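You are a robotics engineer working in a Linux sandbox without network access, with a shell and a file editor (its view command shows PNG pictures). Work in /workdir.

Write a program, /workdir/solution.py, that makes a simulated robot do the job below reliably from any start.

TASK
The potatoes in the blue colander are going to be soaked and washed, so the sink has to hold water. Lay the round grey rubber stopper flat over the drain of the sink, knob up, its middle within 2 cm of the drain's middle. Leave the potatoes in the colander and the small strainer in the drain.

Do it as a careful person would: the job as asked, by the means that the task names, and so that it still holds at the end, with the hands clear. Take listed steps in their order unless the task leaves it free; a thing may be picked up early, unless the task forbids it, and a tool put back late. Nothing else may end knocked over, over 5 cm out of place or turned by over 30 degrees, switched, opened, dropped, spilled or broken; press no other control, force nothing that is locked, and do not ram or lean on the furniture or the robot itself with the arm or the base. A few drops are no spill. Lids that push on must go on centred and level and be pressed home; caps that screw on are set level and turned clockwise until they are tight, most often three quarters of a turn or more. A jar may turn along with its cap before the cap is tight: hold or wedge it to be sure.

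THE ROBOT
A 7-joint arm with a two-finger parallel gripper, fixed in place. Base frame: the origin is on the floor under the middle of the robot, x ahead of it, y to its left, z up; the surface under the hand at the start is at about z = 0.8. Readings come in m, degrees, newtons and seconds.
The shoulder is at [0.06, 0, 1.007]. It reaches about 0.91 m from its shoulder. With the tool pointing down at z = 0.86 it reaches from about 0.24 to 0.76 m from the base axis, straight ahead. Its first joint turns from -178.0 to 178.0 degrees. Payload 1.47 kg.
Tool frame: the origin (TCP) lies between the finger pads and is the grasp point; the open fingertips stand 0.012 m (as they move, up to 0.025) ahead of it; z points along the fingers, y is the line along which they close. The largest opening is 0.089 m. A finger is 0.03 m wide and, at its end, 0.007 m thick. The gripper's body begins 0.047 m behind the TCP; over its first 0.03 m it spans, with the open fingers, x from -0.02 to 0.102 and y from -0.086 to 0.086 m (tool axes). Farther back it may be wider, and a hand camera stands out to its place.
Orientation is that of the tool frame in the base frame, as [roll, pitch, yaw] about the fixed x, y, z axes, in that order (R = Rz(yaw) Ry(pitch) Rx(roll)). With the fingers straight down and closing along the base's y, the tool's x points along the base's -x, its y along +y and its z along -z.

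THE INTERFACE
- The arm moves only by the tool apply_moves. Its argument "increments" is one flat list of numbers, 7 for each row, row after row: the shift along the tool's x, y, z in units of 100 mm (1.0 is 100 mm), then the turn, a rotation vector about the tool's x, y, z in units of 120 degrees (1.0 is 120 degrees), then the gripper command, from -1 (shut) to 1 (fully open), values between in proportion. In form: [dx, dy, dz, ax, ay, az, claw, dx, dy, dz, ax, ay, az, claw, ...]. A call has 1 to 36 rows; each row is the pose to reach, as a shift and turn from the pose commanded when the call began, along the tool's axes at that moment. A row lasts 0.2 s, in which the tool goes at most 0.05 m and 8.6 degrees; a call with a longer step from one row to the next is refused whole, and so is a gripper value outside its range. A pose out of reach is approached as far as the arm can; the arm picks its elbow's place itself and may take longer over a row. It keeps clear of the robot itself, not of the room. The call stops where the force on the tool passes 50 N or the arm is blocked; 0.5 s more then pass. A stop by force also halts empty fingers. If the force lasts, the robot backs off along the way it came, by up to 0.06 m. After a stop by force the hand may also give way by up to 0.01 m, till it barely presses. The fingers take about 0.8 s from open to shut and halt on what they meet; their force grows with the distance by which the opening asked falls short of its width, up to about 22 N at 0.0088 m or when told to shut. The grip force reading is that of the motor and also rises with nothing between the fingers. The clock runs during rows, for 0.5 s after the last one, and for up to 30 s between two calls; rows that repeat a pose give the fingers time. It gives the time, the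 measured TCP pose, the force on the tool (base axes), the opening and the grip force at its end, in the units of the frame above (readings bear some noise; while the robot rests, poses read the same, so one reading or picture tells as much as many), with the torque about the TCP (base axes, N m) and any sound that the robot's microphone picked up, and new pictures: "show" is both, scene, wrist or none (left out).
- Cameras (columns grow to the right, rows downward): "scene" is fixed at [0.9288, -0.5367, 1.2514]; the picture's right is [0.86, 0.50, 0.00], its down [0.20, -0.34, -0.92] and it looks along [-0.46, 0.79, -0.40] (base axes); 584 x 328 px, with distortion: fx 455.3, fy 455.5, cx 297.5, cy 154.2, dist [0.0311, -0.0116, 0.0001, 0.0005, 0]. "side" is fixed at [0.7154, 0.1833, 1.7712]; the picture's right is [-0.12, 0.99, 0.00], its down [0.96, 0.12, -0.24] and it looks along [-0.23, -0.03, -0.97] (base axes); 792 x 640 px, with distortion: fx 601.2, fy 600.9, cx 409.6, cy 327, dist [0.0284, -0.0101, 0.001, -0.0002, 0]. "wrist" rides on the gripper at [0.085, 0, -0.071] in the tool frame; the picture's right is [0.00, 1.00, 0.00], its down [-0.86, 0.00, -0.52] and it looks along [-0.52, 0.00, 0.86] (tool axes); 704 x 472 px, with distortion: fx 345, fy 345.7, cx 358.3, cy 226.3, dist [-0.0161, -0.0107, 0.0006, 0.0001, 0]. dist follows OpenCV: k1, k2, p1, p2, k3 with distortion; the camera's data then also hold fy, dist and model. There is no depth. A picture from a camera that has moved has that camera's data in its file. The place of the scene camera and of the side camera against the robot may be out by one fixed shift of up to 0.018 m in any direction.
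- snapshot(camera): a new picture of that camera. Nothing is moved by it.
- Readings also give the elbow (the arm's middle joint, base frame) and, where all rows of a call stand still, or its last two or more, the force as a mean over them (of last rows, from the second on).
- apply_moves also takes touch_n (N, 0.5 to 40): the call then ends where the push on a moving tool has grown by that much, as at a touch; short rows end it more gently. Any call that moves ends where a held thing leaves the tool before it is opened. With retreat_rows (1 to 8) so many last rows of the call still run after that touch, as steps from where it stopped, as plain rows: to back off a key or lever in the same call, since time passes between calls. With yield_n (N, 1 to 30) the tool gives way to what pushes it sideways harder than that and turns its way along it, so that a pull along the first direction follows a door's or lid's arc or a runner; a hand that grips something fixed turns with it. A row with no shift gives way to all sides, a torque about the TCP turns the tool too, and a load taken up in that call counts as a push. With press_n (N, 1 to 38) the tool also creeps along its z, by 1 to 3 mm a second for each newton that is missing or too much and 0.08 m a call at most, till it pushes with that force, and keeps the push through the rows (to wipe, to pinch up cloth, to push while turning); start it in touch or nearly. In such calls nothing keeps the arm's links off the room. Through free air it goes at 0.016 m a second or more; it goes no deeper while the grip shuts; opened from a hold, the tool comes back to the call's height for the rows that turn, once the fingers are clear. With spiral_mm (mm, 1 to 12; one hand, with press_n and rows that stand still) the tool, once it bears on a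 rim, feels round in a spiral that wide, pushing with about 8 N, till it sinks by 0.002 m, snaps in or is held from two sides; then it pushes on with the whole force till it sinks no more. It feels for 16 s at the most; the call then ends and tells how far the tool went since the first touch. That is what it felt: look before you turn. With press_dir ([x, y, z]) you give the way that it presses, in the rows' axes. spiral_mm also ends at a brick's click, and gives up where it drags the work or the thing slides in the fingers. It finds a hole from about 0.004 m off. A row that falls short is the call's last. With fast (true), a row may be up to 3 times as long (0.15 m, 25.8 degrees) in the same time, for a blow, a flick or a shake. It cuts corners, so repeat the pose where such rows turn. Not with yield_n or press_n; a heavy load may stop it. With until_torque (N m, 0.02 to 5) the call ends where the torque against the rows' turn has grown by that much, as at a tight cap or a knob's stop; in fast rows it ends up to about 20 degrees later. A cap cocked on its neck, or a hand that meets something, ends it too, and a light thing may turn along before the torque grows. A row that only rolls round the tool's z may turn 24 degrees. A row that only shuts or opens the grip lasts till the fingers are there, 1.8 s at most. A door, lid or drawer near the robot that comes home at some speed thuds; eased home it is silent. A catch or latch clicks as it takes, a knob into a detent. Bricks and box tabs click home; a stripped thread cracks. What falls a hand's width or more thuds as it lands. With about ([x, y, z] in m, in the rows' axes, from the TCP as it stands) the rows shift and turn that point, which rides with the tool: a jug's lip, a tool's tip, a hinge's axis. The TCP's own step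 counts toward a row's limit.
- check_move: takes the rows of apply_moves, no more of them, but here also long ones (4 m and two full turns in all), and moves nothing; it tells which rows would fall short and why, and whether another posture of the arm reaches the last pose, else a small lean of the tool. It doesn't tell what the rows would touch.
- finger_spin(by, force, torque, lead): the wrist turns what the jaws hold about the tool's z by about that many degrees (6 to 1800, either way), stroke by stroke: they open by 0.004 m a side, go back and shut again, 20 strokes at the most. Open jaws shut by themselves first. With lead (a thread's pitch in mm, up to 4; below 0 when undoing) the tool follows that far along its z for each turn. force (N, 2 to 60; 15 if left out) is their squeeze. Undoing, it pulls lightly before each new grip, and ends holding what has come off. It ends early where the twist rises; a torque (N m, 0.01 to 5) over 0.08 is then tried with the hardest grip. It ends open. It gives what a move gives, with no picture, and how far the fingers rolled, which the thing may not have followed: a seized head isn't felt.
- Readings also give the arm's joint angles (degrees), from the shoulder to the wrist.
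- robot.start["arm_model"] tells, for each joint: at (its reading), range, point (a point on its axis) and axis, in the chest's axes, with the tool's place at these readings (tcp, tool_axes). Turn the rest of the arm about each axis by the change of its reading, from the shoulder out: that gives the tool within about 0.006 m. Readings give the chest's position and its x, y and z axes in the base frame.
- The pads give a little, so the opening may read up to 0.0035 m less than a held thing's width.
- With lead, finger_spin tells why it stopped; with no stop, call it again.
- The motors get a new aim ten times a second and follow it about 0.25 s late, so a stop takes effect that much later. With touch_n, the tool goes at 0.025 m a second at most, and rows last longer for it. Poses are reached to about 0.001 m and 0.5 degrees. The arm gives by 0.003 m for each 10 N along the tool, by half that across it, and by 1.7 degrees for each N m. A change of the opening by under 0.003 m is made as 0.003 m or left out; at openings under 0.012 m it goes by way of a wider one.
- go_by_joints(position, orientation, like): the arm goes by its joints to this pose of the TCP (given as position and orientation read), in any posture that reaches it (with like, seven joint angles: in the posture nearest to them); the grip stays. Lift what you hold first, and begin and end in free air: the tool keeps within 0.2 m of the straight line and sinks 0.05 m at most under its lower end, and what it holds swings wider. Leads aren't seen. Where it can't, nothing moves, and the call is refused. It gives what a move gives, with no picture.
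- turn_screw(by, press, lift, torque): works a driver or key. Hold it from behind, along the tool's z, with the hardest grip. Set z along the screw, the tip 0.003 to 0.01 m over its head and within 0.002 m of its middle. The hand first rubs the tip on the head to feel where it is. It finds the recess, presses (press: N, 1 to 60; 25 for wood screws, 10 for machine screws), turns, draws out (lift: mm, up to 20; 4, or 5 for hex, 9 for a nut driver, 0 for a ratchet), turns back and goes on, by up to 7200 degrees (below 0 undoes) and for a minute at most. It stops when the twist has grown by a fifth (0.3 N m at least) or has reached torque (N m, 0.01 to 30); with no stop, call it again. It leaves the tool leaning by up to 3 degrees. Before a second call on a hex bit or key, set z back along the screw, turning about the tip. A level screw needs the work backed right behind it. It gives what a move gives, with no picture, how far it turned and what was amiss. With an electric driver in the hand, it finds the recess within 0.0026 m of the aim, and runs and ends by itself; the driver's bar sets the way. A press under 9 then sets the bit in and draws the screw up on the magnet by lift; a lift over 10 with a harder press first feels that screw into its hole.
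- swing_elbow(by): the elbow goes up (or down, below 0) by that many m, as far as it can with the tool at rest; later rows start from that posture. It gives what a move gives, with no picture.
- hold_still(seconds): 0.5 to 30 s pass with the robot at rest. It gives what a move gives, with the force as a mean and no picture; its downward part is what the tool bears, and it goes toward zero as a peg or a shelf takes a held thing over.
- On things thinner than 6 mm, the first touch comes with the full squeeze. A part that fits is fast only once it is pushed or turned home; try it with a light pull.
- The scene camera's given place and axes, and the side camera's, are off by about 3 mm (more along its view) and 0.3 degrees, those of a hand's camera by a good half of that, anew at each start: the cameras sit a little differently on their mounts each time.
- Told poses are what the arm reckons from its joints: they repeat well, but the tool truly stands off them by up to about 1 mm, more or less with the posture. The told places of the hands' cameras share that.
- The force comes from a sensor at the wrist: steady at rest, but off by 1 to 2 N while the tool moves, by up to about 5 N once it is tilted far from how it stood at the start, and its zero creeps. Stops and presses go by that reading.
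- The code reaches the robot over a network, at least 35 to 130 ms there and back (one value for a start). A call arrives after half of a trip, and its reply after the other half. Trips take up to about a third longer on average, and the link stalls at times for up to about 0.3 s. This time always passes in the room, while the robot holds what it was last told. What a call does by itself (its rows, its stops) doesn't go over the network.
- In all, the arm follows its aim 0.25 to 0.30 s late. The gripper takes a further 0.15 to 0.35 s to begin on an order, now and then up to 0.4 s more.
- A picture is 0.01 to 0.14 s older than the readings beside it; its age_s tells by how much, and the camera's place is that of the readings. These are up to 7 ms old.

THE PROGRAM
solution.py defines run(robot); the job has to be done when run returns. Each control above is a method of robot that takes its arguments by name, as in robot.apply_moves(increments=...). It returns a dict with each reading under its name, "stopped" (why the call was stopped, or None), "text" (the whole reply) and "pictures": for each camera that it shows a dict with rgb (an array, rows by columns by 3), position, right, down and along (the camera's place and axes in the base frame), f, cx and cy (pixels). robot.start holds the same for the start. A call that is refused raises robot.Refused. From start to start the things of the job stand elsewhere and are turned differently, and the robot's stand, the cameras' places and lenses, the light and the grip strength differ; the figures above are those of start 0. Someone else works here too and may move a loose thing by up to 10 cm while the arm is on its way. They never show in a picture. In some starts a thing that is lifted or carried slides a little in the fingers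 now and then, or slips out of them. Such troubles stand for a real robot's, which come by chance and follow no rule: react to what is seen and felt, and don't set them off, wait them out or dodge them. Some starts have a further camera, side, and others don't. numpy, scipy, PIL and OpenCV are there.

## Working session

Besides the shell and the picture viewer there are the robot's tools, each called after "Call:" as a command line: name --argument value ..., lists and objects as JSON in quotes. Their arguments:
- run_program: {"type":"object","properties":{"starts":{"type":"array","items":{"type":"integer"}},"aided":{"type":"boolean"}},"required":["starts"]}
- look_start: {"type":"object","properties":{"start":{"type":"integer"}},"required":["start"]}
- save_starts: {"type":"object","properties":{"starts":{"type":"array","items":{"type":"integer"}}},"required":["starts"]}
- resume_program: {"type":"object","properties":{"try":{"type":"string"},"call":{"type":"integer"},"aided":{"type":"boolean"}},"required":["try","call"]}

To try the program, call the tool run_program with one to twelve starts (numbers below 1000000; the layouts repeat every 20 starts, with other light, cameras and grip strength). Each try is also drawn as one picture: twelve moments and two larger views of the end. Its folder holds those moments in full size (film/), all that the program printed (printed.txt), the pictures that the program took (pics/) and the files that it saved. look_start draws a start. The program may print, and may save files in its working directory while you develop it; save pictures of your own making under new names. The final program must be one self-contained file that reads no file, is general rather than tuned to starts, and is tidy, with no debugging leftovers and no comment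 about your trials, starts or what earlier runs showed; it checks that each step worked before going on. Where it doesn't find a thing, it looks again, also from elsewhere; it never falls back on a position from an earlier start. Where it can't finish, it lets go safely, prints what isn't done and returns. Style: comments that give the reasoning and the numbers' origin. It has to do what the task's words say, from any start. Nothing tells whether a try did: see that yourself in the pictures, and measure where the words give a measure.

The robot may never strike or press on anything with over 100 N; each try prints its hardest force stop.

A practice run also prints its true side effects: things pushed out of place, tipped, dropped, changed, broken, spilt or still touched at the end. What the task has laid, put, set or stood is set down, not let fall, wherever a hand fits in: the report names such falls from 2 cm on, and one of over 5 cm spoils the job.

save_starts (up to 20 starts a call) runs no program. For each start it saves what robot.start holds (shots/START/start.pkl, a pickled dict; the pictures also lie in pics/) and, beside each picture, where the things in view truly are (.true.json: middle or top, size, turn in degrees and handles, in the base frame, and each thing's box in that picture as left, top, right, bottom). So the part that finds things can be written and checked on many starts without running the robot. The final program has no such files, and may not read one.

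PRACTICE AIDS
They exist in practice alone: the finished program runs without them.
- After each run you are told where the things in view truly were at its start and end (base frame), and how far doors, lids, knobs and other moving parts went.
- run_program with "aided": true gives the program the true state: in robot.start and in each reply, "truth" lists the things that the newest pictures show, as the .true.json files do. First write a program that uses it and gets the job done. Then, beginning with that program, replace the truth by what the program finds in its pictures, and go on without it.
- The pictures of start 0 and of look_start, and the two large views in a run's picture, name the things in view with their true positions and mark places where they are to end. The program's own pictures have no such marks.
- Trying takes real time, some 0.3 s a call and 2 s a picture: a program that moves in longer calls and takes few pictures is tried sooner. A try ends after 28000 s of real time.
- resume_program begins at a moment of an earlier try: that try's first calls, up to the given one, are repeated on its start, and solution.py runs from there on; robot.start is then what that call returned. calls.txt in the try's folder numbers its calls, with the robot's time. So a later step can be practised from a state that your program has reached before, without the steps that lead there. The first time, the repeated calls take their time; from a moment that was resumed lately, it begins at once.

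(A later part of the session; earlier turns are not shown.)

View /workdir/dev/z.png

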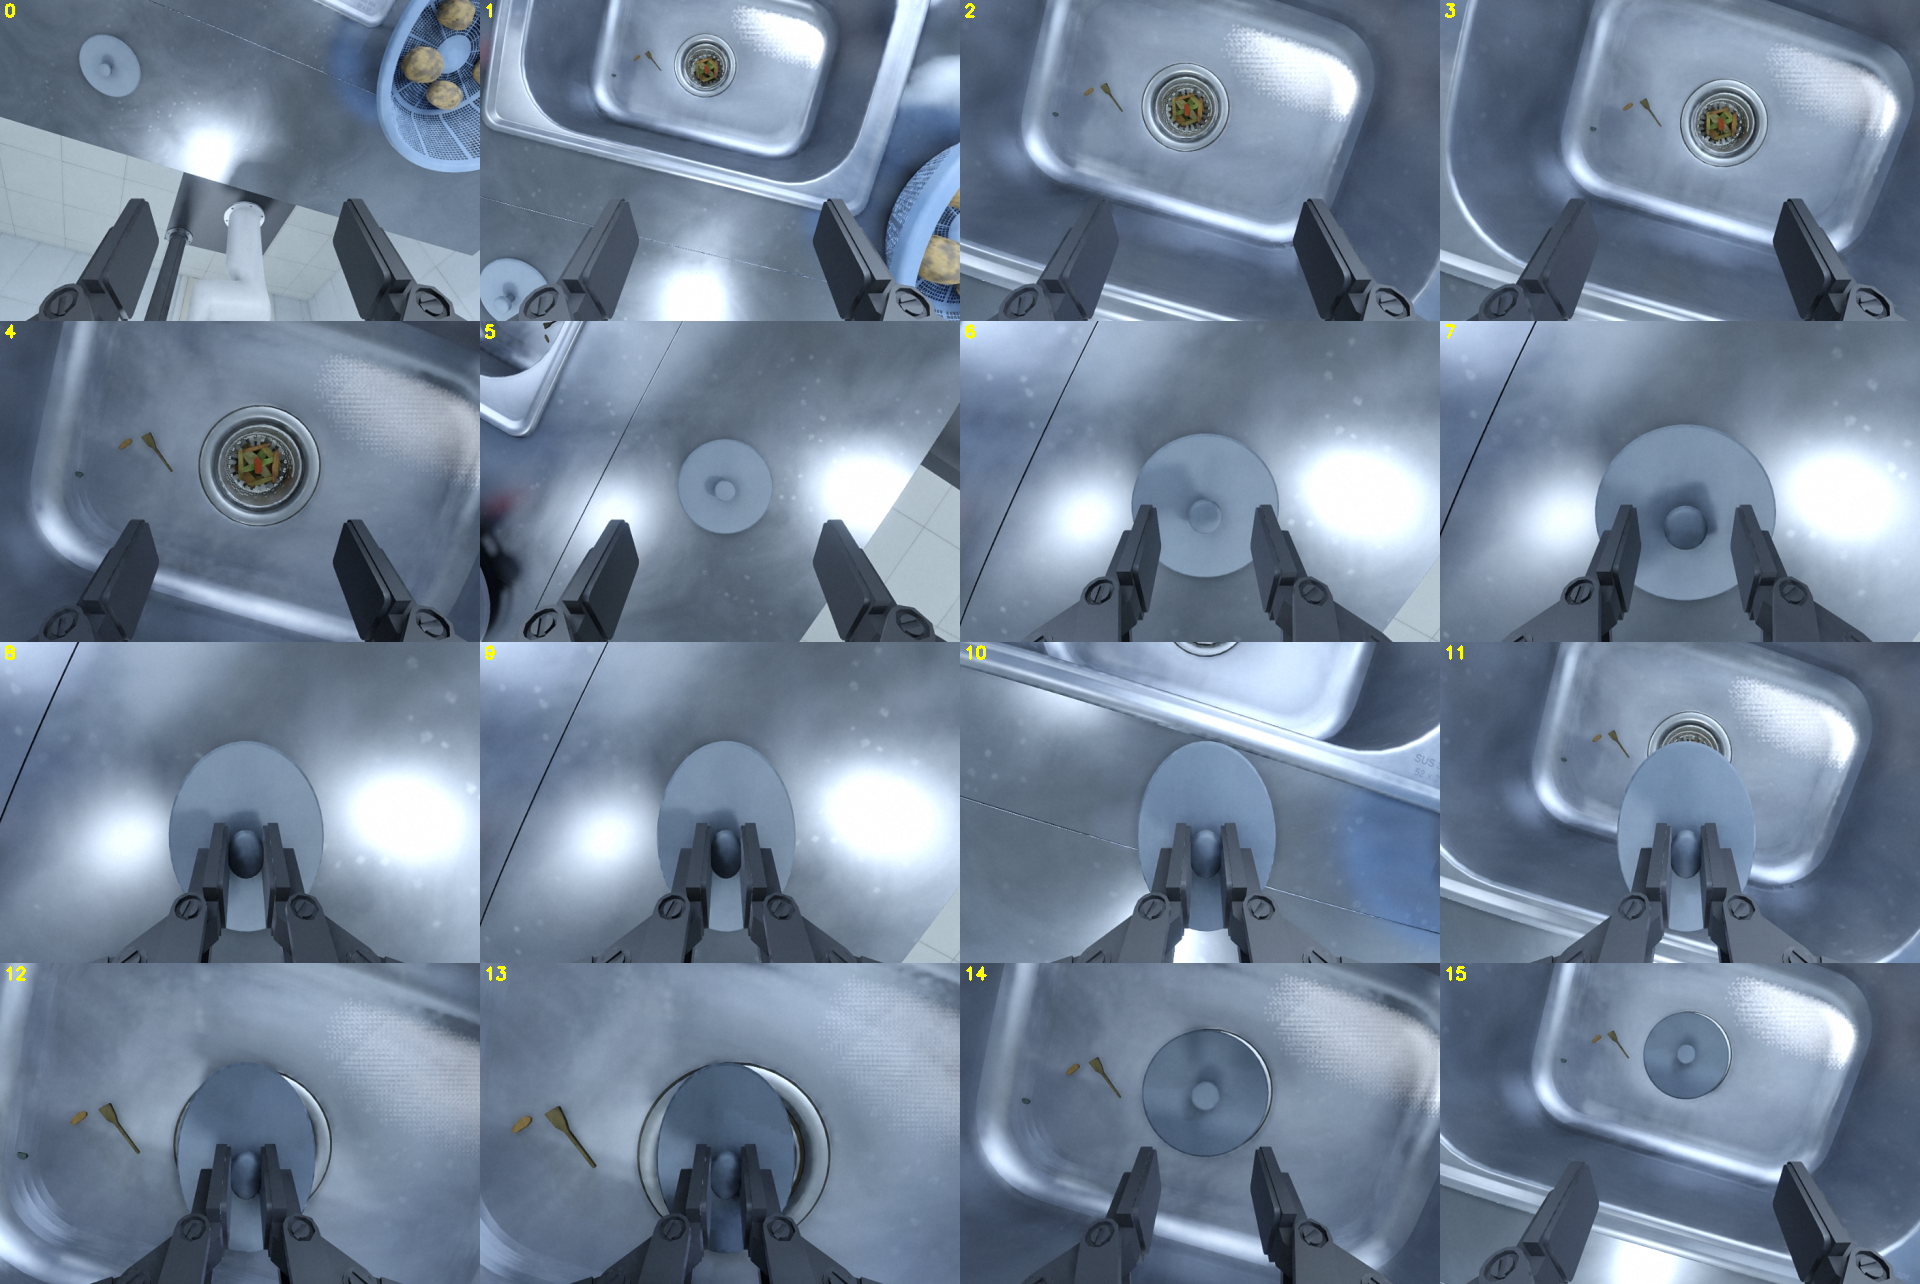

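Call:
run_program --starts '[1,3,4,7,8,12,13,17]' --aided true

```text
start 1: the program ran to its end; ended at 49 s after 40 calls; force stops 0; side effects: none; picture: runs/003_start1/film.png
truly, at the start (base frame, m): sink stopper middle [0.444, 0.214, 0.813], turned 87.0 degrees; sink top [0.811, 0.164, 0.65], turned -90.0 degrees; bottle cap middle [0.671, 0.599, 0.954], turned -20.0 degrees; bottle cap middle [0.616, 0.641, 0.917], turned -30.0 degrees; vinegar bottle middle [0.671, 0.599, 0.88], turned -20.0 degrees; sesame oil bottle middle [0.616, 0.641, 0.87], turned -30.0 degrees; bottle cap middle [0.731, 0.613, 0.981], turned 2.0 degrees; bottle cap middle [0.663, 0.656, 0.93], turned -50.0 degrees
truly, at the end (base frame, m): sink stopper middle [0.801, 0.18, 0.663], turned -179.0 degrees; sink top [0.811, 0.164, 0.65], turned -90.0 degrees; tap lever middle [0.915, 0.327, 0.852], turned to 0.0 degrees (shut 0.0, open 28.0); chilli stalk middle [0.789, 0.271, 0.651], turned -128.0 degrees; potato peel middle [0.788, 0.303, 0.651], turned -40.0 degrees; mixer ring middle [0.924, 0.341, 0.843], turned to 12.0 degrees (shut 60.0, open -30.0); drain strainer middle [0.804, 0.177, 0.619], turned -90.0 degrees; herb scrap middle [0.747, 0.339, 0.651], turned -80.0 degrees; tap spout middle [0.926, 0.342, 1.039], turned to 0.0 degrees (shut -35.0, open 35.0); scouring sponge middle [1.04, 0.095, 0.815]; potato middle [0.702, -0.186, 0.826], turned -89.0 degrees; potato middle [0.611, -0.187, 0.831], turned -90.0 degrees; dish soap jug middle [1.072, 0.253, 0.928], turned -87.0 degrees; wrapped straw middle [0.915, 0.48, 0.811], turned -91.0 degrees; glass oil jug middle [1.051, -0.041, 0.884], turned -78.0 degrees; jug top middle [1.029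, -0.046, 0.942], turned -78.0 degrees
truly, parts that move: tap spout turns from -35 (shut) to 35 (open) degrees: 0 at the start, 0 to 0 on the way, 0 at the end; tap lever turns from 0 (shut) to 28 (open) degrees: 0 at the start, 0 to 0 on the way, 0 at the end; mixer ring turns from 60 (shut) to -30 (open) degrees: 12 at the start, 12 to 12 on the way, 12 at the end; strainer bail turns from 0 (shut) to 180 (open) degrees: -0 at the start, -0 to -0 on the way, -0 at the end
.122, 0.86]]}
move [0.74   0.1654 0.8763] -> [0.74   0.167  0.8761] F [-0.6, 0.2, -0.3] gap 0.0161 27.8 q [6.0, 35.4, 9.3, 92.3, -10.3, 28.9, 6.5] None
look over {'name': 'sink stopper', 'centre': [0.747, 0.168, 0.854], 'size': [0.116, 0.116, 0.027], 'yaw': -178.0, 'tilt': 0, 'foot_top_z': [0.84, 0.868], 'handles': [[0.747, 0.168, 0.86]]}
move [0.7937 0.1785 0.7156] -> [0.7939 0.1779 0.7152] F [-0.4, 0.6, -0.2] gap 0.0156 27.5 q [8.6, 63.5, 6.7, 70.7, -11.4, 22.3, 6.2] None
look low {'name': 'sink stopper', 'centre': [0.801, 0.179, 0.693], 'size': [0.116, 0.116, 0.027], 'yaw': -178.0, 'tilt': 0, 'foot_top_z': [0.679, 0.706], 'handles': [[0.801, 0.179, 0.699]]}
move [0.7937 0.1785 0.6756] -> [0.7938 0.1784 0.686 ] F [-0.5, 0.5, 0.5] gap 0.0156 28.1 q [9.8, 67.5, 5.3, 68.2, -11.6, 20.6, 7.3] stopped in row 18: the force on the tool changed by as much as was asked; the commanded pose now lies on the row's line, as far along as the tool got
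t: 44.3
position: [0.7938, 0.1784, 0.686]
orientation: [179.8, -24.1, 13.5]
contact_force: [-0.5, 0.5, 0.5]
ft_torque: [-0.05, -0.06, -0.05]
finger_gap: 0.0156
grip_force: 28.1
joint angles: [9.8, 67.5, 5.3, 68.2, -11.6, 20.6, 7.3]
elbow: [0.3461, 0.054, 1.0712]
joints allow a turn about the tool's z of: [200.0, -200.0]
chest position: [-0.0001, 0.0001, 1.007]
chest axes: [[1.0, 0.0, 0.0], [0.0, 1.0, 0.0], [0.0, 0.0, 1.0]]
stopped in row 18: the force on the tool changed by as much as was asked; the commanded pose now lies on the row's line, as far along as the tool got
look down {'name': 'sink stopper', 'centre': [0.801, 0.18, 0.664], 'size': [0.116, 0.116, 0.027], 'yaw': -179.0, 'tilt': 0, 'foot_top_z': [0.65, 0.678], 'handles': [[0.801, 0.18, 0.67]]}
move [0.7938 0.1784 0.686 ] -> [0.7936 0.1784 0.6861] F [-0.6, 0.3, 0.3] gap 0.0488 0.1 q [9.4, 67.5, 5.8, 68.2, -11.5, 20.7, 6.7] None
move [0.758  0.1697 0.7683] -> [0.7583 0.1691 0.7688] F [-0.7, 0.3, 0.2] gap 0.0488 0.1 q [8.0, 49.6, 6.5, 86.9, -11.4, 19.9, 7.3] None
look after {'name': 'sink stopper', 'centre': [0.801, 0.18, 0.663], 'size': [0.116, 0.116, 0.027], 'yaw': -179.0, 'tilt': 0, 'foot_top_z': [0.65, 0.677], 'handles': [[0.801, 0.18, 0.67]]}
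move [0.7109 0.1576 0.8784] -> [0.7112 0.158  0.8785] F [-0.7, 0.4, 0.5] gap 0.0888 0.1 q [5.2, 29.7, 9.3, 101.1, -9.2, 25.8, 6.1] None
look after2 {'name': 'sink stopper', 'centre': [0.801, 0.18, 0.663], 'size': [0.116, 0.116, 0.027], 'yaw': -179.0, 'tilt': 0, 'foot_top_z': [0.65, 0.677], 'handles': [[0.801, 0.18, 0.67]]}

start 3: the program ran to its end; ended at 48 s after 40 calls; force stops 0; side effects: none; picture: runs/003_start3/film.png
truly, at the start (base frame, m): sink stopper middle [0.342, 0.1, 0.813], turned -90.0 degrees; sink top [0.811, 0.164, 0.65], turned -90.0 degrees
truly, at the end (base frame, m): sink stopper middle [0.391, 0.081, 0.813], turned -93.0 degrees; sink top [0.811, 0.164, 0.65], turned -90.0 degrees; strainer bail middle [0.825, 0.177, 0.638], turned to -0.0 degrees (shut 0.0, open 180.0); chilli stalk middle [0.789, 0.271, 0.651], turned -128.0 degrees; potato peel middle [0.79, 0.165, 0.619], turned 125.0 degrees; carrot scrap middle [0.804, 0.176, 0.622], turned -163.0 degrees; potato peel middle [0.799, 0.195, 0.622], turned -163.0 degrees; onion scrap middle [0.807, 0.159, 0.622], turned -167.0 degrees; onion scrap middle [0.789, 0.185, 0.616], turned 59.0 degrees; tap lever middle [0.915, 0.327, 0.852], turned to 0.0 degrees (shut 0.0, open 28.0); leek scrap middle [0.803, 0.178, 0.619], turned 128.0 degrees; potato peel middle [0.788, 0.173, 0.61], turned -72.0 degrees; garlic scrap middle [0.804, 0.176, 0.616], turned 62.0 degrees; onion scrap middle [0.802, 0.16, 0.613], turned -12.0 degrees; potato peel middle [0.788, 0.303, 0.651], turned -40.0 degrees; leek scrap middle [0.806, 0.177, 0.613], turned -9.0 degrees
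truly, parts that move: tap spout turns from -35 (shut) to 35 (open) degrees: 0 at the start, 0 to 0 on the way, 0 at the end; tap lever turns from 0 (shut) to 28 (open) degrees: 0 at the start, 0 to 0 on the way, 0 at the end; mixer ring turns from 60 (shut) to -30 (open) degrees: 12 at the start, 12 to 12 on the way, 12 at the end; strainer bail turns from 0 (shut) to 180 (open) degrees: -0 at the start, -0 to -0 on the way, -0 at the end
16 0.892 ] -> [0.5602 0.1208 0.8917] F [-0.1, -0.6, -0.2] gap 0.0 22.4 q [15.4, 2.2, -1.8, 137.7, -0.6, 15.7, 0.7] None
look carried {'name': 'sink stopper', 'centre': [0.391, 0.081, 0.813], 'size': [0.116, 0.116, 0.027], 'yaw': -93.0, 'tilt': 0, 'foot_top_z': [0.8, 0.827], 'handles': [[0.391, 0.081, 0.82]]}
move [0.74   0.1654 0.892 ] -> [0.7396 0.1662 0.8925] F [-0.1, -0.7, -0.3] gap 0.0 22.0 q [14.4, 33.6, -0.8, 91.8, 0.4, 30.8, -0.2] None
look over {'name': 'sink stopper', 'centre': [0.391, 0.081, 0.813], 'size': [0.116, 0.116, 0.027], 'yaw': -93.0, 'tilt': 0, 'foot_top_z': [0.8, 0.827], 'handles': [[0.391, 0.081, 0.82]]}
move [0.7937 0.1785 0.7156] -> [0.7933 0.1784 0.7145] F [-0.2, -0.5, -0.3] gap 0.0 22.0 q [13.6, 63.2, 0.1, 70.9, 0.5, 22.0, -0.6] None
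look low {'name': 'sink stopper', 'centre': [0.391, 0.081, 0.813], 'size': [0.116, 0.116, 0.027], 'yaw': -93.0, 'tilt': 0, 'foot_top_z': [0.8, 0.827], 'handles': [[0.391, 0.081, 0.82]]}
move [0.7937 0.1785 0.6756] -> [0.7939 0.179  0.6759] F [0.0, -0.5, -0.2] gap 0.0 22.2 q [14.0, 69.0, -0.4, 66.9, 0.3, 20.4, -0.2] None
t: 42.9
position: [0.7939, 0.179, 0.6759]
orientation: [179.8, -23.7, 13.9]
contact_force: [0.0, -0.5, -0.2]
ft_torque: [0.08, -0.01, 0.02]
finger_gap: 0.0
grip_force: 22.2
joint angles: [14.0, 69.0, -0.4, 66.9, 0.3, 20.4, -0.2]
elbow: [0.3441, 0.0701, 1.0631]
joints allow a turn about the tool's z of: [200.0, -200.0]
chest position: [-0.0001, -0.0002, 1.0071]
chest axes: [[1.0, 0.0, 0.0], [0.0, 1.0, 0.0], [0.0, 0.0, 1.0]]
look down {'name': 'sink stopper', 'centre': [0.391, 0.081, 0.813], 'size': [0.116, 0.116, 0.027], 'yaw': -93.0, 'tilt': 0, 'foot_top_z': [0.8, 0.827], 'handles': [[0.391, 0.081, 0.82]]}
move [0.7939 0.179  0.6759] -> [0.7938 0.1792 0.676 ] F [-0.2, -0.7, -0.2] gap 0.0492 0.1 q [13.9, 68.8, -0.2, 67.7, 0.4, 19.2, -0.3] None
move [0.7582 0.1705 0.7582] -> [0.7584 0.1699 0.7587] F [-0.2, -0.5, -0.4] gap 0.0492 0.1 q [13.5, 50.5, 0.1, 86.9, 0.4, 18.4, -0.5] None
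look after {'name': 'sink stopper', 'centre': [0.391, 0.081, 0.813], 'size': [0.116, 0.116, 0.027], 'yaw': -93.0, 'tilt': 0, 'foot_top_z': [0.8, 0.827], 'handles': [[0.391, 0.081, 0.82]]}
move [0.711  0.1584 0.8683] -> [0.7113 0.1592 0.8682] F [-0.2, -0.6, -0.4] gap 0.0888 0.0 q [15.8, 30.5, -2.3, 101.2, 2.1, 24.5, -1.0] None
look after2 {'name': 'sink stopper', 'centre': [0.391, 0.081, 0.813], 'size': [0.116, 0.116, 0.027], 'yaw': -93.0, 'tilt': 0, 'foot_top_z': [0.8, 0.827], 'handles': [[0.391, 0.081, 0.82]]}

start 4: the program ran to its end; ended at 48 s after 40 calls; force stops 0; side effects: none; picture: runs/003_start4/film.png
truly, at the start (base frame, m): sink stopper middle [0.339, 0.048, 0.813], turned 3.0 degrees; sink top [0.811, 0.114, 0.65], turned -90.0 degrees
truly, at the end (base frame, m): sink stopper middle [0.8, 0.131, 0.663], turned 115.0 degrees; sink top [0.811, 0.114, 0.65], turned -90.0 degrees; tap lever middle [0.915, 0.277, 0.852], turned to 0.0 degrees (shut 0.0, open 28.0); chilli stalk middle [0.789, 0.221, 0.651], turned -128.0 degrees; potato peel middle [0.788, 0.253, 0.651], turned -40.0 degrees; mixer ring middle [0.924, 0.291, 0.843], turned to 12.0 degrees (shut 60.0, open -30.0); drain strainer middle [0.804, 0.127, 0.619], turned -90.0 degrees; herb scrap middle [0.747, 0.289, 0.651], turned -80.0 degrees; tap spout middle [0.926, 0.292, 1.039], turned to 0.0 degrees (shut -35.0, open 35.0); scouring sponge middle [1.04, 0.045, 0.815]; potato middle [0.702, -0.236, 0.826], turned -89.0 degrees; potato middle [0.611, -0.237, 0.831], turned -90.0 degrees; dish soap jug middle [1.072, 0.202, 0.928], turned -87.0 degrees; wrapped straw middle [0.915, 0.43, 0.811], turned -91.0 degrees; wrapped straw middle [0.922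, 0.446, 0.811], turned -89.0 degrees; wrapped straw middle [0.915, 0.463, 0.811], turned -91.0 degrees
truly, parts that move: tap spout turns from -35 (shut) to 35 (open) degrees: 0 at the start, 0 to 0 on the way, 0 at the end; tap lever turns from 0 (shut) to 28 (open) degrees: 0 at the start, 0 to 0 on the way, 0 at the end; mixer ring turns from 60 (shut) to -30 (open) degrees: 12 at the start, 12 to 12 on the way, 12 at the end; strainer bail turns from 0 (shut) to 180 (open) degrees: -0 at the start, -0 to -0 on the way, -0 at the end
0.566, 0.09, 0.861]]}
move [0.74   0.1195 0.8759] -> [0.7402 0.1195 0.876 ] F [-0.1, 0.2, -1.2] gap 0.0166 21.0 q [13.2, 33.3, -3.7, 95.3, 4.8, 27.5, -3.6] None
look over {'name': 'sink stopper', 'centre': [0.747, 0.121, 0.854], 'size': [0.116, 0.116, 0.027], 'yaw': 115.0, 'tilt': 1, 'foot_top_z': [0.84, 0.869], 'handles': [[0.747, 0.121, 0.861]]}
move [0.7936 0.1289 0.7156] -> [0.7932 0.1283 0.7154] F [0.1, 0.1, -1.2] gap 0.0166 20.5 q [12.2, 60.9, -2.9, 75.4, 5.1, 19.7, -3.0] None
look low {'name': 'sink stopper', 'centre': [0.8, 0.13, 0.694], 'size': [0.116, 0.116, 0.027], 'yaw': 114.0, 'tilt': 1, 'foot_top_z': [0.679, 0.709], 'handles': [[0.8, 0.13, 0.7]]}
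move [0.7936 0.1289 0.6756] -> [0.7943 0.1295 0.6849] F [0.0, 0.1, -0.7] gap 0.0166 21.0 q [12.1, 65.5, -2.6, 72.4, 5.0, 18.1, -2.8] stopped in row 18: the force on the tool changed by as much as was asked; the commanded pose now lies on the row's line, as far along as the tool got
t: 43.7
position: [0.7943, 0.1295, 0.6849]
orientation: [179.8, -24.1, 9.9]
contact_force: [0.0, 0.1, -0.7]
ft_torque: [0.0, -0.03, -0.01]
finger_gap: 0.0166
grip_force: 21.0
joint angles: [12.1, 65.5, -2.6, 72.4, 5.0, 18.1, -2.8]
elbow: [0.342, 0.0581, 1.0812]
joints allow a turn about the tool's z of: [210.0, -210.0]
chest position: [-0.0001, 0.0002, 1.0069]
chest axes: [[1.0, 0.0, 0.0], [0.0, 1.0, 0.0], [0.0, 0.0, 1.0]]
stopped in row 18: the force on the tool changed by as much as was asked; the commanded pose now lies on the row's line, as far along as the tool got
look down {'name': 'sink stopper', 'centre': [0.801, 0.131, 0.664], 'size': [0.116, 0.116, 0.027], 'yaw': 115.0, 'tilt': 0, 'foot_top_z': [0.65, 0.677], 'handles': [[0.801, 0.131, 0.67]]}
move [0.7943 0.1295 0.6849] -> [0.7934 0.129  0.6852] F [0.3, 0.2, -0.7] gap 0.0493 0.1 q [11.6, 65.3, -2.0, 72.6, 5.2, 18.2, -3.3] None
move [0.7573 0.1227 0.7674] -> [0.758  0.1231 0.7673] F [0.0, 0.1, -0.6] gap 0.0493 0.0 q [12.8, 47.9, -3.1, 90.0, 4.7, 18.3, -2.9] None
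look after {'name': 'sink stopper', 'centre': [0.8, 0.131, 0.663], 'size': [0.116, 0.116, 0.027], 'yaw': 115.0, 'tilt': 0, 'foot_top_z': [0.65, 0.677], 'handles': [[0.8, 0.131, 0.67]]}
move [0.7099 0.1147 0.8769] -> [0.7098 0.1137 0.877 ] F [0.5, 0.2, -0.8] gap 0.0889 0.0 q [12.9, 27.8, -3.3, 104.0, 4.2, 24.3, -3.4] None
look after2 {'name': 'sink stopper', 'centre': [0.8, 0.131, 0.663], 'size': [0.116, 0.116, 0.027], 'yaw': 115.0, 'tilt': 0, 'foot_top_z': [0.65, 0.677], 'handles': [[0.8, 0.131, 0.67]]}

start 7: the program ran to its end; ended at 50 s after 40 calls; force stops 0; side effects: none; picture: runs/003_start7/film.png
truly, at the start (base frame, m): sink stopper middle [0.34, 0.086, 0.813], turned 90.0 degrees; sink top [0.811, 0.164, 0.65], turned -90.0 degrees; potato middle [0.611, -0.187, 0.831], turned -90.0 degrees
truly, at the end (base frame, m): sink stopper middle [0.801, 0.181, 0.663], turned -166.0 degrees; sink top [0.811, 0.164, 0.65], turned -90.0 degrees; tap lever middle [0.915, 0.327, 0.852], turned to 0.0 degrees (shut 0.0, open 28.0); chilli stalk middle [0.789, 0.271, 0.651], turned -128.0 degrees; potato peel middle [0.788, 0.303, 0.651], turned -40.0 degrees; mixer ring middle [0.924, 0.341, 0.843], turned to 12.0 degrees (shut 60.0, open -30.0); herb scrap middle [0.747, 0.339, 0.651], turned -80.0 degrees; tap spout middle [0.926, 0.342, 1.039], turned to 0.0 degrees (shut -35.0, open 35.0); scouring sponge middle [1.04, 0.095, 0.815]; potato middle [0.702, -0.186, 0.826], turned -89.0 degrees; potato middle [0.611, -0.187, 0.831], turned -90.0 degrees; dish soap jug middle [1.073, 0.252, 0.928], turned -87.0 degrees; wrapped straw middle [0.915, 0.48, 0.811], turned -91.0 degrees; glass oil jug middle [1.051, -0.041, 0.884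], turned -78.0 degrees; jug top middle [1.029, -0.046, 0.942], turned -78.0 degrees; wrapped straw middle [0.922, 0.496, 0.811], turned -89.0 degrees
truly, parts that move: tap spout turns from -35 (shut) to 35 (open) degrees: 0 at the start, 0 to 0 on the way, 0 at the end; tap lever turns from 0 (shut) to 28 (open) degrees: 0 at the start, 0 to 0 on the way, 0 at the end; mixer ring turns from 60 (shut) to -30 (open) degrees: 12 at the start, 12 to 12 on the way, 12 at the end; strainer bail turns from 0 (shut) to 180 (open) degrees: -0 at the start, -0 to -0 on the way, -0 at the end; right sink cupboard door turns from 0 (shut) to 108 (open) degrees: 0 at the start, 0 to 0 on the way, 0 at the end
]]}
move [0.74   0.1654 0.8761] -> [0.7394 0.1654 0.8763] F [0.0, -0.1, -0.9] gap 0.0168 28.0 q [13.3, 34.7, 0.5, 92.8, -0.8, 28.4, 0.2] None
look over {'name': 'sink stopper', 'centre': [0.746, 0.167, 0.854], 'size': [0.116, 0.116, 0.027], 'yaw': -166.0, 'tilt': 1, 'foot_top_z': [0.84, 0.868], 'handles': [[0.746, 0.167, 0.86]]}
move [0.7937 0.1785 0.7156] -> [0.7938 0.1787 0.7155] F [-0.1, -0.1, -0.9] gap 0.0168 27.4 q [13.4, 63.2, 0.3, 71.0, -0.8, 21.8, 0.8] None
look low {'name': 'sink stopper', 'centre': [0.801, 0.181, 0.693], 'size': [0.116, 0.116, 0.027], 'yaw': -166.0, 'tilt': 0, 'foot_top_z': [0.679, 0.707], 'handles': [[0.801, 0.181, 0.699]]}
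move [0.7937 0.1785 0.6756] -> [0.7941 0.1789 0.6864] F [0.1, 0.2, 0.1] gap 0.0168 27.7 q [13.5, 67.4, 0.3, 68.4, -0.8, 20.1, 0.8] stopped in row 18: the force on the tool changed by as much as was asked; the commanded pose now lies on the row's line, as far along as the tool got
t: 44.9
position: [0.7941, 0.1789, 0.6864]
orientation: [-180.0, -24.2, 13.5]
contact_force: [0.1, 0.2, 0.1]
ft_torque: [-0.02, -0.03, 0.02]
finger_gap: 0.0168
grip_force: 27.7
joint angles: [13.5, 67.4, 0.3, 68.4, -0.8, 20.1, 0.8]
elbow: [0.3429, 0.068, 1.071]
joints allow a turn about the tool's z of: [200.0, -200.0]
chest position: [0.0001, 0.0002, 1.0069]
chest axes: [[1.0, 0.0, 0.0], [0.0, 1.0, 0.0], [0.0, 0.0, 1.0]]
stopped in row 18: the force on the tool changed by as much as was asked; the commanded pose now lies on the row's line, as far along as the tool got
look down {'name': 'sink stopper', 'centre': [0.801, 0.181, 0.664], 'size': [0.116, 0.116, 0.027], 'yaw': -166.0, 'tilt': 0, 'foot_top_z': [0.65, 0.677], 'handles': [[0.801, 0.181, 0.67]]}
move [0.7941 0.1789 0.6864] -> [0.7937 0.1788 0.686 ] F [0.1, 0.1, -0.2] gap 0.0492 0.1 q [12.8, 67.3, 1.1, 68.3, -0.8, 20.5, -0.2] None
move [0.7581 0.1701 0.7682] -> [0.758  0.1702 0.7691] F [-0.1, -0.1, -0.3] gap 0.0492 0.0 q [13.7, 49.3, 0.0, 87.0, -1.1, 19.9, 1.2] None
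look after {'name': 'sink stopper', 'centre': [0.801, 0.181, 0.663], 'size': [0.116, 0.116, 0.027], 'yaw': -166.0, 'tilt': 0, 'foot_top_z': [0.65, 0.677], 'handles': [[0.801, 0.181, 0.67]]}
move [0.7106 0.1587 0.8787] -> [0.7107 0.1589 0.8783] F [0.0, -0.3, -0.1] gap 0.0888 0.1 q [12.9, 29.4, 0.9, 101.1, -0.6, 25.6, 0.4] None
look after2 {'name': 'sink stopper', 'centre': [0.801, 0.181, 0.663], 'size': [0.116, 0.116, 0.027], 'yaw': -166.0, 'tilt': 0, 'foot_top_z': [0.65, 0.677], 'handles': [[0.801, 0.181, 0.67]]}

start 8: the program ran to its end; ended at 49 s after 40 calls; force stops 0; side effects: none; picture: runs/003_start8/film.png
truly, at the start (base frame, m): sink stopper middle [0.46, 0.253, 0.813], turned 180.0 degrees; sink top [0.811, 0.264, 0.65], turned -90.0 degrees; potato middle [0.611, -0.087, 0.831], turned -90.0 degrees; blue colander middle [0.651, -0.146, 0.86], turned -90.0 degrees; potato middle [0.584, -0.17, 0.827], turned -90.0 degrees; potato middle [0.702, -0.086, 0.826], turned -89.0 degrees
truly, at the end (base frame, m): sink stopper middle [0.8, 0.28, 0.663], turned -82.0 degrees; sink top [0.811, 0.264, 0.65], turned -90.0 degrees; tap lever middle [0.915, 0.427, 0.852], turned to 0.0 degrees (shut 0.0, open 28.0); chilli stalk middle [0.789, 0.371, 0.651], turned -128.0 degrees; potato peel middle [0.788, 0.403, 0.651], turned -40.0 degrees; mixer ring middle [0.924, 0.441, 0.843], turned to 12.0 degrees (shut 60.0, open -30.0); herb scrap middle [0.747, 0.439, 0.651], turned -80.0 degrees; tap spout middle [0.926, 0.442, 1.039], turned to 0.0 degrees (shut -35.0, open 35.0); scouring sponge middle [1.04, 0.195, 0.815]; potato middle [0.702, -0.086, 0.826], turned -89.0 degrees; potato middle [0.611, -0.087, 0.831],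 turned -90.0 degrees; dish soap jug middle [1.073, 0.352, 0.928], turned -87.0 degrees; glass oil jug middle [1.051, 0.059, 0.884], turned -78.0 degrees; jug top middle [1.029, 0.054, 0.942], turned -78.0 degrees; wrapped straw middle [0.915, 0.58, 0.811], turned -91.0 degrees; blue colander middle [0.651, -0.146, 0.86], turned -90.0 degrees
truly, parts that move: tap spout turns from -35 (shut) to 35 (open) degrees: 0 at the start, 0 to 0 on the way, 0 at the end; tap lever turns from 0 (shut) to 28 (open) degrees: 0 at the start, 0 to 0 on the way, 0 at the end; strainer bail turns from 0 (shut) to 180 (open) degrees: -0 at the start, -0 to -0 on the way, -0 at the end; mixer ring turns from 60 (shut) to -30 (open) degrees: 12 at the start, 12 to 12 on the way, 12 at the end
567, 0.191, 0.859]]}
move [0.74   0.2573 0.8763] -> [0.7399 0.257  0.8749] F [-0.1, -0.1, -0.9] gap 0.0164 22.7 q [21.9, 40.4, -1.4, 83.3, 1.1, 32.5, -0.4] None
look over {'name': 'sink stopper', 'centre': [0.746, 0.259, 0.852], 'size': [0.116, 0.116, 0.027], 'yaw': -82.0, 'tilt': 0, 'foot_top_z': [0.838, 0.866], 'handles': [[0.746, 0.26, 0.858]]}
move [0.7939 0.2777 0.7156] -> [0.793  0.2784 0.7155] F [0.1, -0.3, -1.3] gap 0.0164 23.1 q [20.9, 70.9, -0.2, 55.9, 1.2, 29.4, -1.0] None
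look low {'name': 'sink stopper', 'centre': [0.799, 0.281, 0.692], 'size': [0.116, 0.116, 0.027], 'yaw': -82.0, 'tilt': 0, 'foot_top_z': [0.678, 0.706], 'handles': [[0.799, 0.281, 0.699]]}
move [0.7939 0.2777 0.6756] -> [0.7939 0.2779 0.687 ] F [0.3, -0.4, -0.3] gap 0.0164 22.7 q [21.2, 75.3, -0.7, 52.5, 0.9, 28.1, -0.6] stopped in row 16: the force on the tool changed by as much as was asked; the commanded pose now lies on the row's line, as far along as the tool got
t: 44.0
position: [0.7939, 0.2779, 0.687]
orientation: [179.7, -24.1, 21.2]
contact_force: [0.3, -0.4, -0.3]
ft_torque: [0.06, 0.01, 0.02]
finger_gap: 0.0164
grip_force: 22.7
joint angles: [21.2, 75.3, -0.7, 52.5, 0.9, 28.1, -0.6]
elbow: [0.337, 0.1069, 1.03]
joints allow a turn about the tool's z of: [190.0, -190.0]
chest position: [-0.0002, 0.0002, 1.0068]
chest axes: [[1.0, 0.0, 0.0], [0.0, 1.0, 0.0], [0.0, 0.0, 1.0]]
stopped in row 16: the force on the tool changed by as much as was asked; the commanded pose now lies on the row's line, as far along as the tool got
look down {'name': 'sink stopper', 'centre': [0.8, 0.28, 0.664], 'size': [0.116, 0.116, 0.027], 'yaw': -82.0, 'tilt': 0, 'foot_top_z': [0.65, 0.677], 'handles': [[0.8, 0.28, 0.67]]}
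move [0.7939 0.2779 0.687 ] -> [0.7939 0.278  0.687 ] F [0.1, -0.1, -0.4] gap 0.0491 0.1 q [20.9, 75.6, -0.4, 51.9, 1.2, 28.8, -0.5] None
move [0.7597 0.265  0.7692] -> [0.759  0.2653 0.7697] F [0.1, -0.1, -0.4] gap 0.0491 0.0 q [21.5, 54.7, -0.9, 76.9, 0.8, 24.1, -0.1] None
look after {'name': 'sink stopper', 'centre': [0.8, 0.28, 0.663], 'size': [0.116, 0.116, 0.027], 'yaw': -82.0, 'tilt': 0, 'foot_top_z': [0.65, 0.677], 'handles': [[0.8, 0.28, 0.67]]}
move [0.7134 0.248  0.8793] -> [0.7141 0.2484 0.8796] F [0.4, -0.1, -0.4] gap 0.0888 0.2 q [21.5, 34.6, -0.8, 92.3, 0.6, 29.1, -0.1] None
look after2 {'name': 'sink stopper', 'centre': [0.8, 0.28, 0.663], 'size': [0.116, 0.116, 0.027], 'yaw': -82.0, 'tilt': 0, 'foot_top_z': [0.65, 0.677], 'handles': [[0.8, 0.28, 0.67]]}

start 12: the program ran to its end; ended at 50 s after 40 calls; force stops 0; side effects: none; picture: runs/003_start12/film.png
truly, at the start (base frame, m): sink stopper middle [0.338, 0.152, 0.813], turned -93.0 degrees; sink top [0.811, 0.214, 0.65], turned -90.0 degrees
truly, at the end (base frame, m): sink stopper middle [0.39, 0.097, 0.813], turned -91.0 degrees; sink top [0.811, 0.214, 0.65], turned -90.0 degrees; strainer bail middle [0.825, 0.227, 0.638], turned to -0.0 degrees (shut 0.0, open 180.0); potato peel middle [0.79, 0.215, 0.619], turned 125.0 degrees; chilli stalk middle [0.789, 0.321, 0.651], turned -128.0 degrees; carrot scrap middle [0.804, 0.226, 0.622], turned -163.0 degrees; potato peel middle [0.799, 0.245, 0.622], turned -163.0 degrees; onion scrap middle [0.807, 0.209, 0.622], turned -167.0 degrees; onion scrap middle [0.789, 0.235, 0.616], turned 59.0 degrees; leek scrap middle [0.803, 0.228, 0.619], turned 128.0 degrees; tap lever middle [0.915, 0.377, 0.852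], turned to 0.0 degrees (shut 0.0, open 28.0); potato peel middle [0.788, 0.223, 0.61], turned -72.0 degrees; garlic scrap middle [0.804, 0.226, 0.616], turned 62.0 degrees; onion scrap middle [0.802, 0.211, 0.613], turned -12.0 degrees; leek scrap middle [0.806, 0.227, 0.613], turned -9.0 degrees; onion scrap middle [0.819, 0.238, 0.619], turned 122.0 degrees
truly, parts that move: tap spout turns from -35 (shut) to 35 (open) degrees: 0 at the start, 0 to 0 on the way, 0 at the end; tap lever turns from 0 (shut) to 28 (open) degrees: 0 at the start, 0 to 0 on the way, 0 at the end; mixer ring turns from 60 (shut) to -30 (open) degrees: 12 at the start, 12 to 12 on the way, 12 at the end; strainer bail turns from 0 (shut) to 180 (open) degrees: -0 at the start, -0 to -0 on the way, -0 at the end; right sink cupboard door turns from 0 (shut) to 108 (open) degrees: 0 at the start, 0 to 0 on the way, 0 at the end
.097, 0.82]]}
move [0.56   0.1554 0.8709] -> [0.56   0.1558 0.8706] F [-0.8, 1.0, 0.7] gap 0.0 21.5 q [3.8, 6.8, 13.0, 136.3, -4.9, 13.2, 3.9] None
look carried {'name': 'sink stopper', 'centre': [0.39, 0.097, 0.813], 'size': [0.116, 0.116, 0.027], 'yaw': -91.0, 'tilt': 0, 'foot_top_z': [0.8, 0.827], 'handles': [[0.39, 0.097, 0.82]]}
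move [0.74   0.2114 0.8709] -> [0.7399 0.2116 0.8708] F [-0.8, 0.9, 0.5] gap 0.0 21.2 q [9.6, 38.2, 9.4, 88.5, -9.8, 30.0, 5.7] None
look over {'name': 'sink stopper', 'centre': [0.39, 0.097, 0.813], 'size': [0.116, 0.116, 0.027], 'yaw': -91.0, 'tilt': 0, 'foot_top_z': [0.8, 0.827], 'handles': [[0.39, 0.097, 0.82]]}
move [0.7938 0.2281 0.7156] -> [0.7939 0.2278 0.7156] F [-1.1, 0.8, 0.6] gap 0.0 21.2 q [13.1, 66.5, 6.2, 64.8, -10.9, 24.9, 6.1] None
look low {'name': 'sink stopper', 'centre': [0.39, 0.097, 0.813], 'size': [0.116, 0.116, 0.027], 'yaw': -91.0, 'tilt': 0, 'foot_top_z': [0.8, 0.827], 'handles': [[0.39, 0.097, 0.82]]}
move [0.7938 0.2281 0.6756] -> [0.7938 0.228  0.676 ] F [-0.8, 0.7, 0.9] gap 0.0 21.1 q [13.5, 72.2, 5.8, 60.9, -10.9, 23.0, 6.1] None
t: 45.5
position: [0.7938, 0.228, 0.676]
orientation: [180.0, -24.2, 17.1]
contact_force: [-0.8, 0.7, 0.9]
ft_torque: [-0.12, -0.05, -0.05]
finger_gap: 0.0
grip_force: 21.1
joint angles: [13.5, 72.2, 5.8, 60.9, -10.9, 23.0, 6.1]
elbow: [0.3461, 0.074, 1.0469]
joints allow a turn about the tool's z of: [200.0, -200.0]
chest position: [-0.0001, -0.0001, 1.007]
chest axes: [[1.0, 0.0, 0.0], [0.0, 1.0, 0.0], [0.0, 0.0, 1.0]]
look down {'name': 'sink stopper', 'centre': [0.39, 0.097, 0.813], 'size': [0.116, 0.116, 0.027], 'yaw': -91.0, 'tilt': 0, 'foot_top_z': [0.8, 0.827], 'handles': [[0.39, 0.097, 0.82]]}
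move [0.7938 0.228  0.676 ] -> [0.7944 0.2281 0.6759] F [-0.8, 0.6, 0.6] gap 0.0484 0.0 q [13.5, 72.7, 5.9, 59.8, -10.9, 24.3, 5.5] None
move [0.7594 0.2172 0.7581] -> [0.7586 0.2167 0.7588] F [-0.7, 0.8, 0.6] gap 0.0484 0.1 q [11.9, 53.2, 6.4, 82.1, -11.0, 21.2, 6.8] None
look after {'name': 'sink stopper', 'centre': [0.39, 0.097, 0.813], 'size': [0.116, 0.116, 0.027], 'yaw': -91.0, 'tilt': 0, 'foot_top_z': [0.8, 0.827], 'handles': [[0.39, 0.097, 0.82]]}
move [0.712  0.2022 0.8684] -> [0.7128 0.2028 0.8684] F [-0.7, 0.7, 0.6] gap 0.0885 0.1 q [9.4, 33.0, 8.8, 97.5, -9.2, 26.1, 6.0] None
look after2 {'name': 'sink stopper', 'centre': [0.39, 0.097, 0.813], 'size': [0.116, 0.116, 0.027], 'yaw': -91.0, 'tilt': 0, 'foot_top_z': [0.8, 0.827], 'handles': [[0.39, 0.097, 0.82]]}

start 13: the program ran to its end; ended at 48 s after 40 calls; force stops 0; side effects: none; picture: runs/003_start13/film.png
truly, at the start (base frame, m): sink stopper middle [0.265, 0.197, 0.813], turned 88.0 degrees; sink top [0.811, 0.164, 0.65], turned -90.0 degrees; potato middle [0.611, -0.187, 0.831], turned -90.0 degrees; potato middle [0.702, -0.186, 0.826], turned -89.0 degrees; blue colander middle [0.651, -0.246, 0.86], turned -90.0 degrees
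truly, at the end (base frame, m): sink stopper middle [0.799, 0.18, 0.663], turned 168.0 degrees; sink top [0.811, 0.164, 0.65], turned -90.0 degrees; tap lever middle [0.915, 0.327, 0.852], turned to 0.0 degrees (shut 0.0, open 28.0); chilli stalk middle [0.789, 0.271, 0.651], turned -128.0 degrees; potato peel middle [0.788, 0.303, 0.651], turned -40.0 degrees; mixer ring middle [0.924, 0.341, 0.843], turned to 12.0 degrees (shut 60.0, open -30.0); herb scrap middle [0.747, 0.339, 0.651], turned -80.0 degrees; tap spout middle [0.926, 0.342, 1.039], turned to 0.0 degrees (shut -35.0, open 35.0); scouring sponge middle [1.04, 0.095, 0.815]; potato middle [0.702, -0.186, 0.826], turned -89.0 degrees; potato middle [0.611, -0.187, 0.831], turned -90.0 degrees; dish soap jug middle [1.073, 0.252, 0.928], turned -87.0 degrees; wrapped straw middle [0.915, 0.48, 0.811], turned -91.0 degrees; glass oil jug middle [1.051, -0.041, 0.884], turned -78.0 degrees; jug top middle [1.029, -0.046, 0.942], turned -78.0 degrees; wrapped straw middle [0.922, 0.496, 0.811], turned -89.0 degrees
truly, parts that move: tap spout turns from -35 (shut) to 35 (open) degrees: 0 at the start, 0 to 0 on the way, 0 at the end; tap lever turns from 0 (shut) to 28 (open) degrees: 0 at the start, 0 to 0 on the way, 0 at the end; mixer ring turns from 60 (shut) to -30 (open) degrees: 12 at the start, 12 to 12 on the way, 12 at the end; strainer bail turns from 0 (shut) to 180 (open) degrees: -0 at the start, -0 to -0 on the way, -0 at the end
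[[0.565, 0.123, 0.86]]}
move [0.74   0.1654 0.8765] -> [0.7394 0.1652 0.877 ] F [0.4, 0.0, -0.4] gap 0.0155 27.8 q [18.1, 34.8, -5.3, 92.7, 5.3, 28.5, -3.2] None
look over {'name': 'sink stopper', 'centre': [0.745, 0.166, 0.853], 'size': [0.116, 0.116, 0.027], 'yaw': 168.0, 'tilt': 0, 'foot_top_z': [0.84, 0.867], 'handles': [[0.745, 0.166, 0.86]]}
move [0.7937 0.1785 0.7156] -> [0.7933 0.1786 0.7149] F [0.3, 0.3, -0.7] gap 0.0152 27.6 q [15.5, 63.3, -2.5, 70.9, 6.0, 22.0, -4.2] None
look low {'name': 'sink stopper', 'centre': [0.798, 0.18, 0.691], 'size': [0.116, 0.116, 0.027], 'yaw': 168.0, 'tilt': 0, 'foot_top_z': [0.677, 0.705], 'handles': [[0.798, 0.18, 0.698]]}
move [0.7937 0.1785 0.6756] -> [0.7939 0.1787 0.6872] F [0.2, 0.0, 0.3] gap 0.0155 27.9 q [16.0, 67.3, -3.1, 68.1, 5.8, 20.8, -3.2] stopped in row 17: the force on the tool changed by as much as was asked; the commanded pose now lies on the row's line, as far along as the tool got
t: 42.9
position: [0.7939, 0.1787, 0.6872]
orientation: [179.9, -23.8, 13.6]
contact_force: [0.2, 0.0, 0.3]
ft_torque: [-0.01, 0.06, 0.0]
finger_gap: 0.0155
grip_force: 27.9
joint angles: [16.0, 67.3, -3.1, 68.1, 5.8, 20.8, -3.2]
elbow: [0.34, 0.0769, 1.0709]
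joints allow a turn about the tool's z of: [200.0, -200.0]
chest position: [0.0001, 0.0002, 1.007]
chest axes: [[1.0, 0.0, 0.0], [0.0, 1.0, 0.0], [0.0, 0.0, 1.0]]
stopped in row 17: the force on the tool changed by as much as was asked; the commanded pose now lies on the row's line, as far along as the tool got
look down {'name': 'sink stopper', 'centre': [0.799, 0.18, 0.664], 'size': [0.116, 0.116, 0.027], 'yaw': 168.0, 'tilt': 0, 'foot_top_z': [0.65, 0.677], 'handles': [[0.799, 0.18, 0.67]]}
move [0.7939 0.1787 0.6872] -> [0.794  0.1787 0.6872] F [0.4, 0.1, 0.5] gap 0.0492 0.1 q [15.9, 67.4, -3.1, 68.1, 5.8, 20.8, -3.2] None
move [0.7584 0.17   0.7694] -> [0.7578 0.1696 0.7695] F [0.5, 0.0, 0.5] gap 0.0492 0.1 q [16.6, 49.2, -3.3, 87.5, 5.7, 19.2, -3.5] None
look after {'name': 'sink stopper', 'centre': [0.799, 0.18, 0.663], 'size': [0.116, 0.116, 0.027], 'yaw': 168.0, 'tilt': 0, 'foot_top_z': [0.65, 0.677], 'handles': [[0.799, 0.18, 0.67]]}
move [0.7104 0.1581 0.8791] -> [0.7109 0.1573 0.8791] F [0.3, 0.0, 0.2] gap 0.0888 0.2 q [17.1, 29.2, -3.8, 101.5, 4.8, 25.1, -3.7] None
look after2 {'name': 'sink stopper', 'centre': [0.799, 0.18, 0.663], 'size': [0.116, 0.116, 0.027], 'yaw': 168.0, 'tilt': 0, 'foot_top_z': [0.65, 0.677], 'handles': [[0.799, 0.18, 0.67]]}

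start 17: the program ran to its end; ended at 47 s after 40 calls; force stops 0; side effects: none; picture: runs/003_start17/film.png
truly, at the start (base frame, m): sink stopper middle [0.248, 0.079, 0.813], turned -178.0 degrees; sink top [0.811, 0.164, 0.65], turned -90.0 degrees
truly, at the end (base frame, m): sink stopper middle [0.8, 0.181, 0.663], turned -77.0 degrees; sink top [0.811, 0.164, 0.65], turned -90.0 degrees; tap lever middle [0.915, 0.327, 0.852], turned to 0.0 degrees (shut 0.0, open 28.0); chilli stalk middle [0.789, 0.271, 0.651], turned -128.0 degrees; potato peel middle [0.788, 0.303, 0.651], turned -40.0 degrees; mixer ring middle [0.924, 0.341, 0.843], turned to 12.0 degrees (shut 60.0, open -30.0); drain strainer middle [0.804, 0.177, 0.619], turned -90.0 degrees; herb scrap middle [0.747, 0.339, 0.651], turned -80.0 degrees; tap spout middle [0.926, 0.342, 1.039], turned to 0.0 degrees (shut -35.0, open 35.0); scouring sponge middle [1.04, 0.095, 0.815]; potato middle [0.702, -0.186, 0.826], turned -89.0 degrees; potato middle [0.611, -0.187, 0.831], turned -90.0 degrees; wrapped straw middle [0.915, 0.48, 0.811], turned -91.0 degrees; glass oil jug middle [1.051, -0.041, 0.884], turned -78.0 degrees; jug top middle [1.029, -0.046, 0.942], turned -78.0 degrees; wrapped straw middle [0.922, 0.496, 0.811], turned -89.0 degrees
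truly, parts that move: tap spout turns from -35 (shut) to 35 (open) degrees: 0 at the start, 0 to 0 on the way, 0 at the end; tap lever turns from 0 (shut) to 28 (open) degrees: 0 at the start, 0 to 0 on the way, 0 at the end; mixer ring turns from 60 (shut) to -30 (open) degrees: 12 at the start, 12 to 12 on the way, 12 at the end; strainer bail turns from 0 (shut) to 180 (open) degrees: -0 at the start, -0 to -0 on the way, -0 at the end
: [[0.566, 0.123, 0.86]]}
move [0.74   0.1654 0.8771] -> [0.7404 0.1653 0.8769] F [-0.1, 0.3, -0.9] gap 0.0159 27.8 q [11.0, 35.0, 3.1, 92.5, -3.1, 28.5, 1.9] None
look over {'name': 'sink stopper', 'centre': [0.747, 0.167, 0.853], 'size': [0.116, 0.116, 0.027], 'yaw': -77.0, 'tilt': 0, 'foot_top_z': [0.84, 0.867], 'handles': [[0.747, 0.166, 0.86]]}
move [0.7937 0.1785 0.7156] -> [0.7932 0.1774 0.7153] F [-0.1, 0.3, -0.7] gap 0.0159 27.9 q [12.0, 63.0, 2.1, 71.3, -3.7, 21.6, 2.0] None
look low {'name': 'sink stopper', 'centre': [0.799, 0.179, 0.692], 'size': [0.116, 0.116, 0.027], 'yaw': -77.0, 'tilt': 0, 'foot_top_z': [0.678, 0.706], 'handles': [[0.799, 0.179, 0.698]]}
move [0.7937 0.1785 0.6756] -> [0.7939 0.1793 0.6869] F [0.1, 0.4, -0.3] gap 0.0159 27.8 q [12.3, 67.3, 1.9, 68.4, -3.7, 20.2, 2.1] stopped in row 16: the force on the tool changed by as much as was asked; the commanded pose now lies on the row's line, as far along as the tool got
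t: 42.4
position: [0.7939, 0.1793, 0.6869]
orientation: [-179.9, -24.2, 13.7]
contact_force: [0.1, 0.4, -0.3]
ft_torque: [-0.01, 0.0, 0.01]
finger_gap: 0.0159
grip_force: 27.8
joint angles: [12.3, 67.3, 1.9, 68.4, -3.7, 20.2, 2.1]
elbow: [0.3429, 0.064, 1.0721]
joints allow a turn about the tool's z of: [200.0, -200.0]
chest position: [-0.0, 0.0001, 1.0072]
chest axes: [[1.0, 0.0, 0.0], [0.0, 1.0, 0.0], [0.0, 0.0, 1.0]]
stopped in row 16: the force on the tool changed by as much as was asked; the commanded pose now lies on the row's line, as far along as the tool got
look down {'name': 'sink stopper', 'centre': [0.8, 0.181, 0.664], 'size': [0.116, 0.116, 0.027], 'yaw': -77.0, 'tilt': 0, 'foot_top_z': [0.65, 0.677], 'handles': [[0.8, 0.181, 0.67]]}
move [0.7939 0.1793 0.6869] -> [0.794  0.1793 0.6869] F [-0.1, 0.1, 0.0] gap 0.0484 0.1 q [12.4, 67.4, 1.8, 67.8, -3.7, 21.1, 2.2] None
move [0.7584 0.1706 0.7691] -> [0.7581 0.1707 0.7693] F [-0.1, 0.2, 0.0] gap 0.0488 0.0 q [12.3, 49.3, 1.6, 86.9, -3.7, 19.8, 3.1] None
look after {'name': 'sink stopper', 'centre': [0.8, 0.181, 0.663], 'size': [0.116, 0.116, 0.027], 'yaw': -77.0, 'tilt': 0, 'foot_top_z': [0.65, 0.677], 'handles': [[0.8, 0.181, 0.67]]}
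move [0.7107 0.1592 0.8789] -> [0.7106 0.1585 0.879 ] F [-0.2, 0.3, -0.2] gap 0.0888 0.0 q [11.0, 29.2, 2.9, 101.4, -3.0, 25.3, 2.0] None
look after2 {'name': 'sink stopper', 'centre': [0.8, 0.181, 0.663], 'size': [0.116, 0.116, 0.027], 'yaw': -77.0, 'tilt': 0, 'foot_top_z': [0.65, 0.677], 'handles': [[0.8, 0.181, 0.67]]}
```

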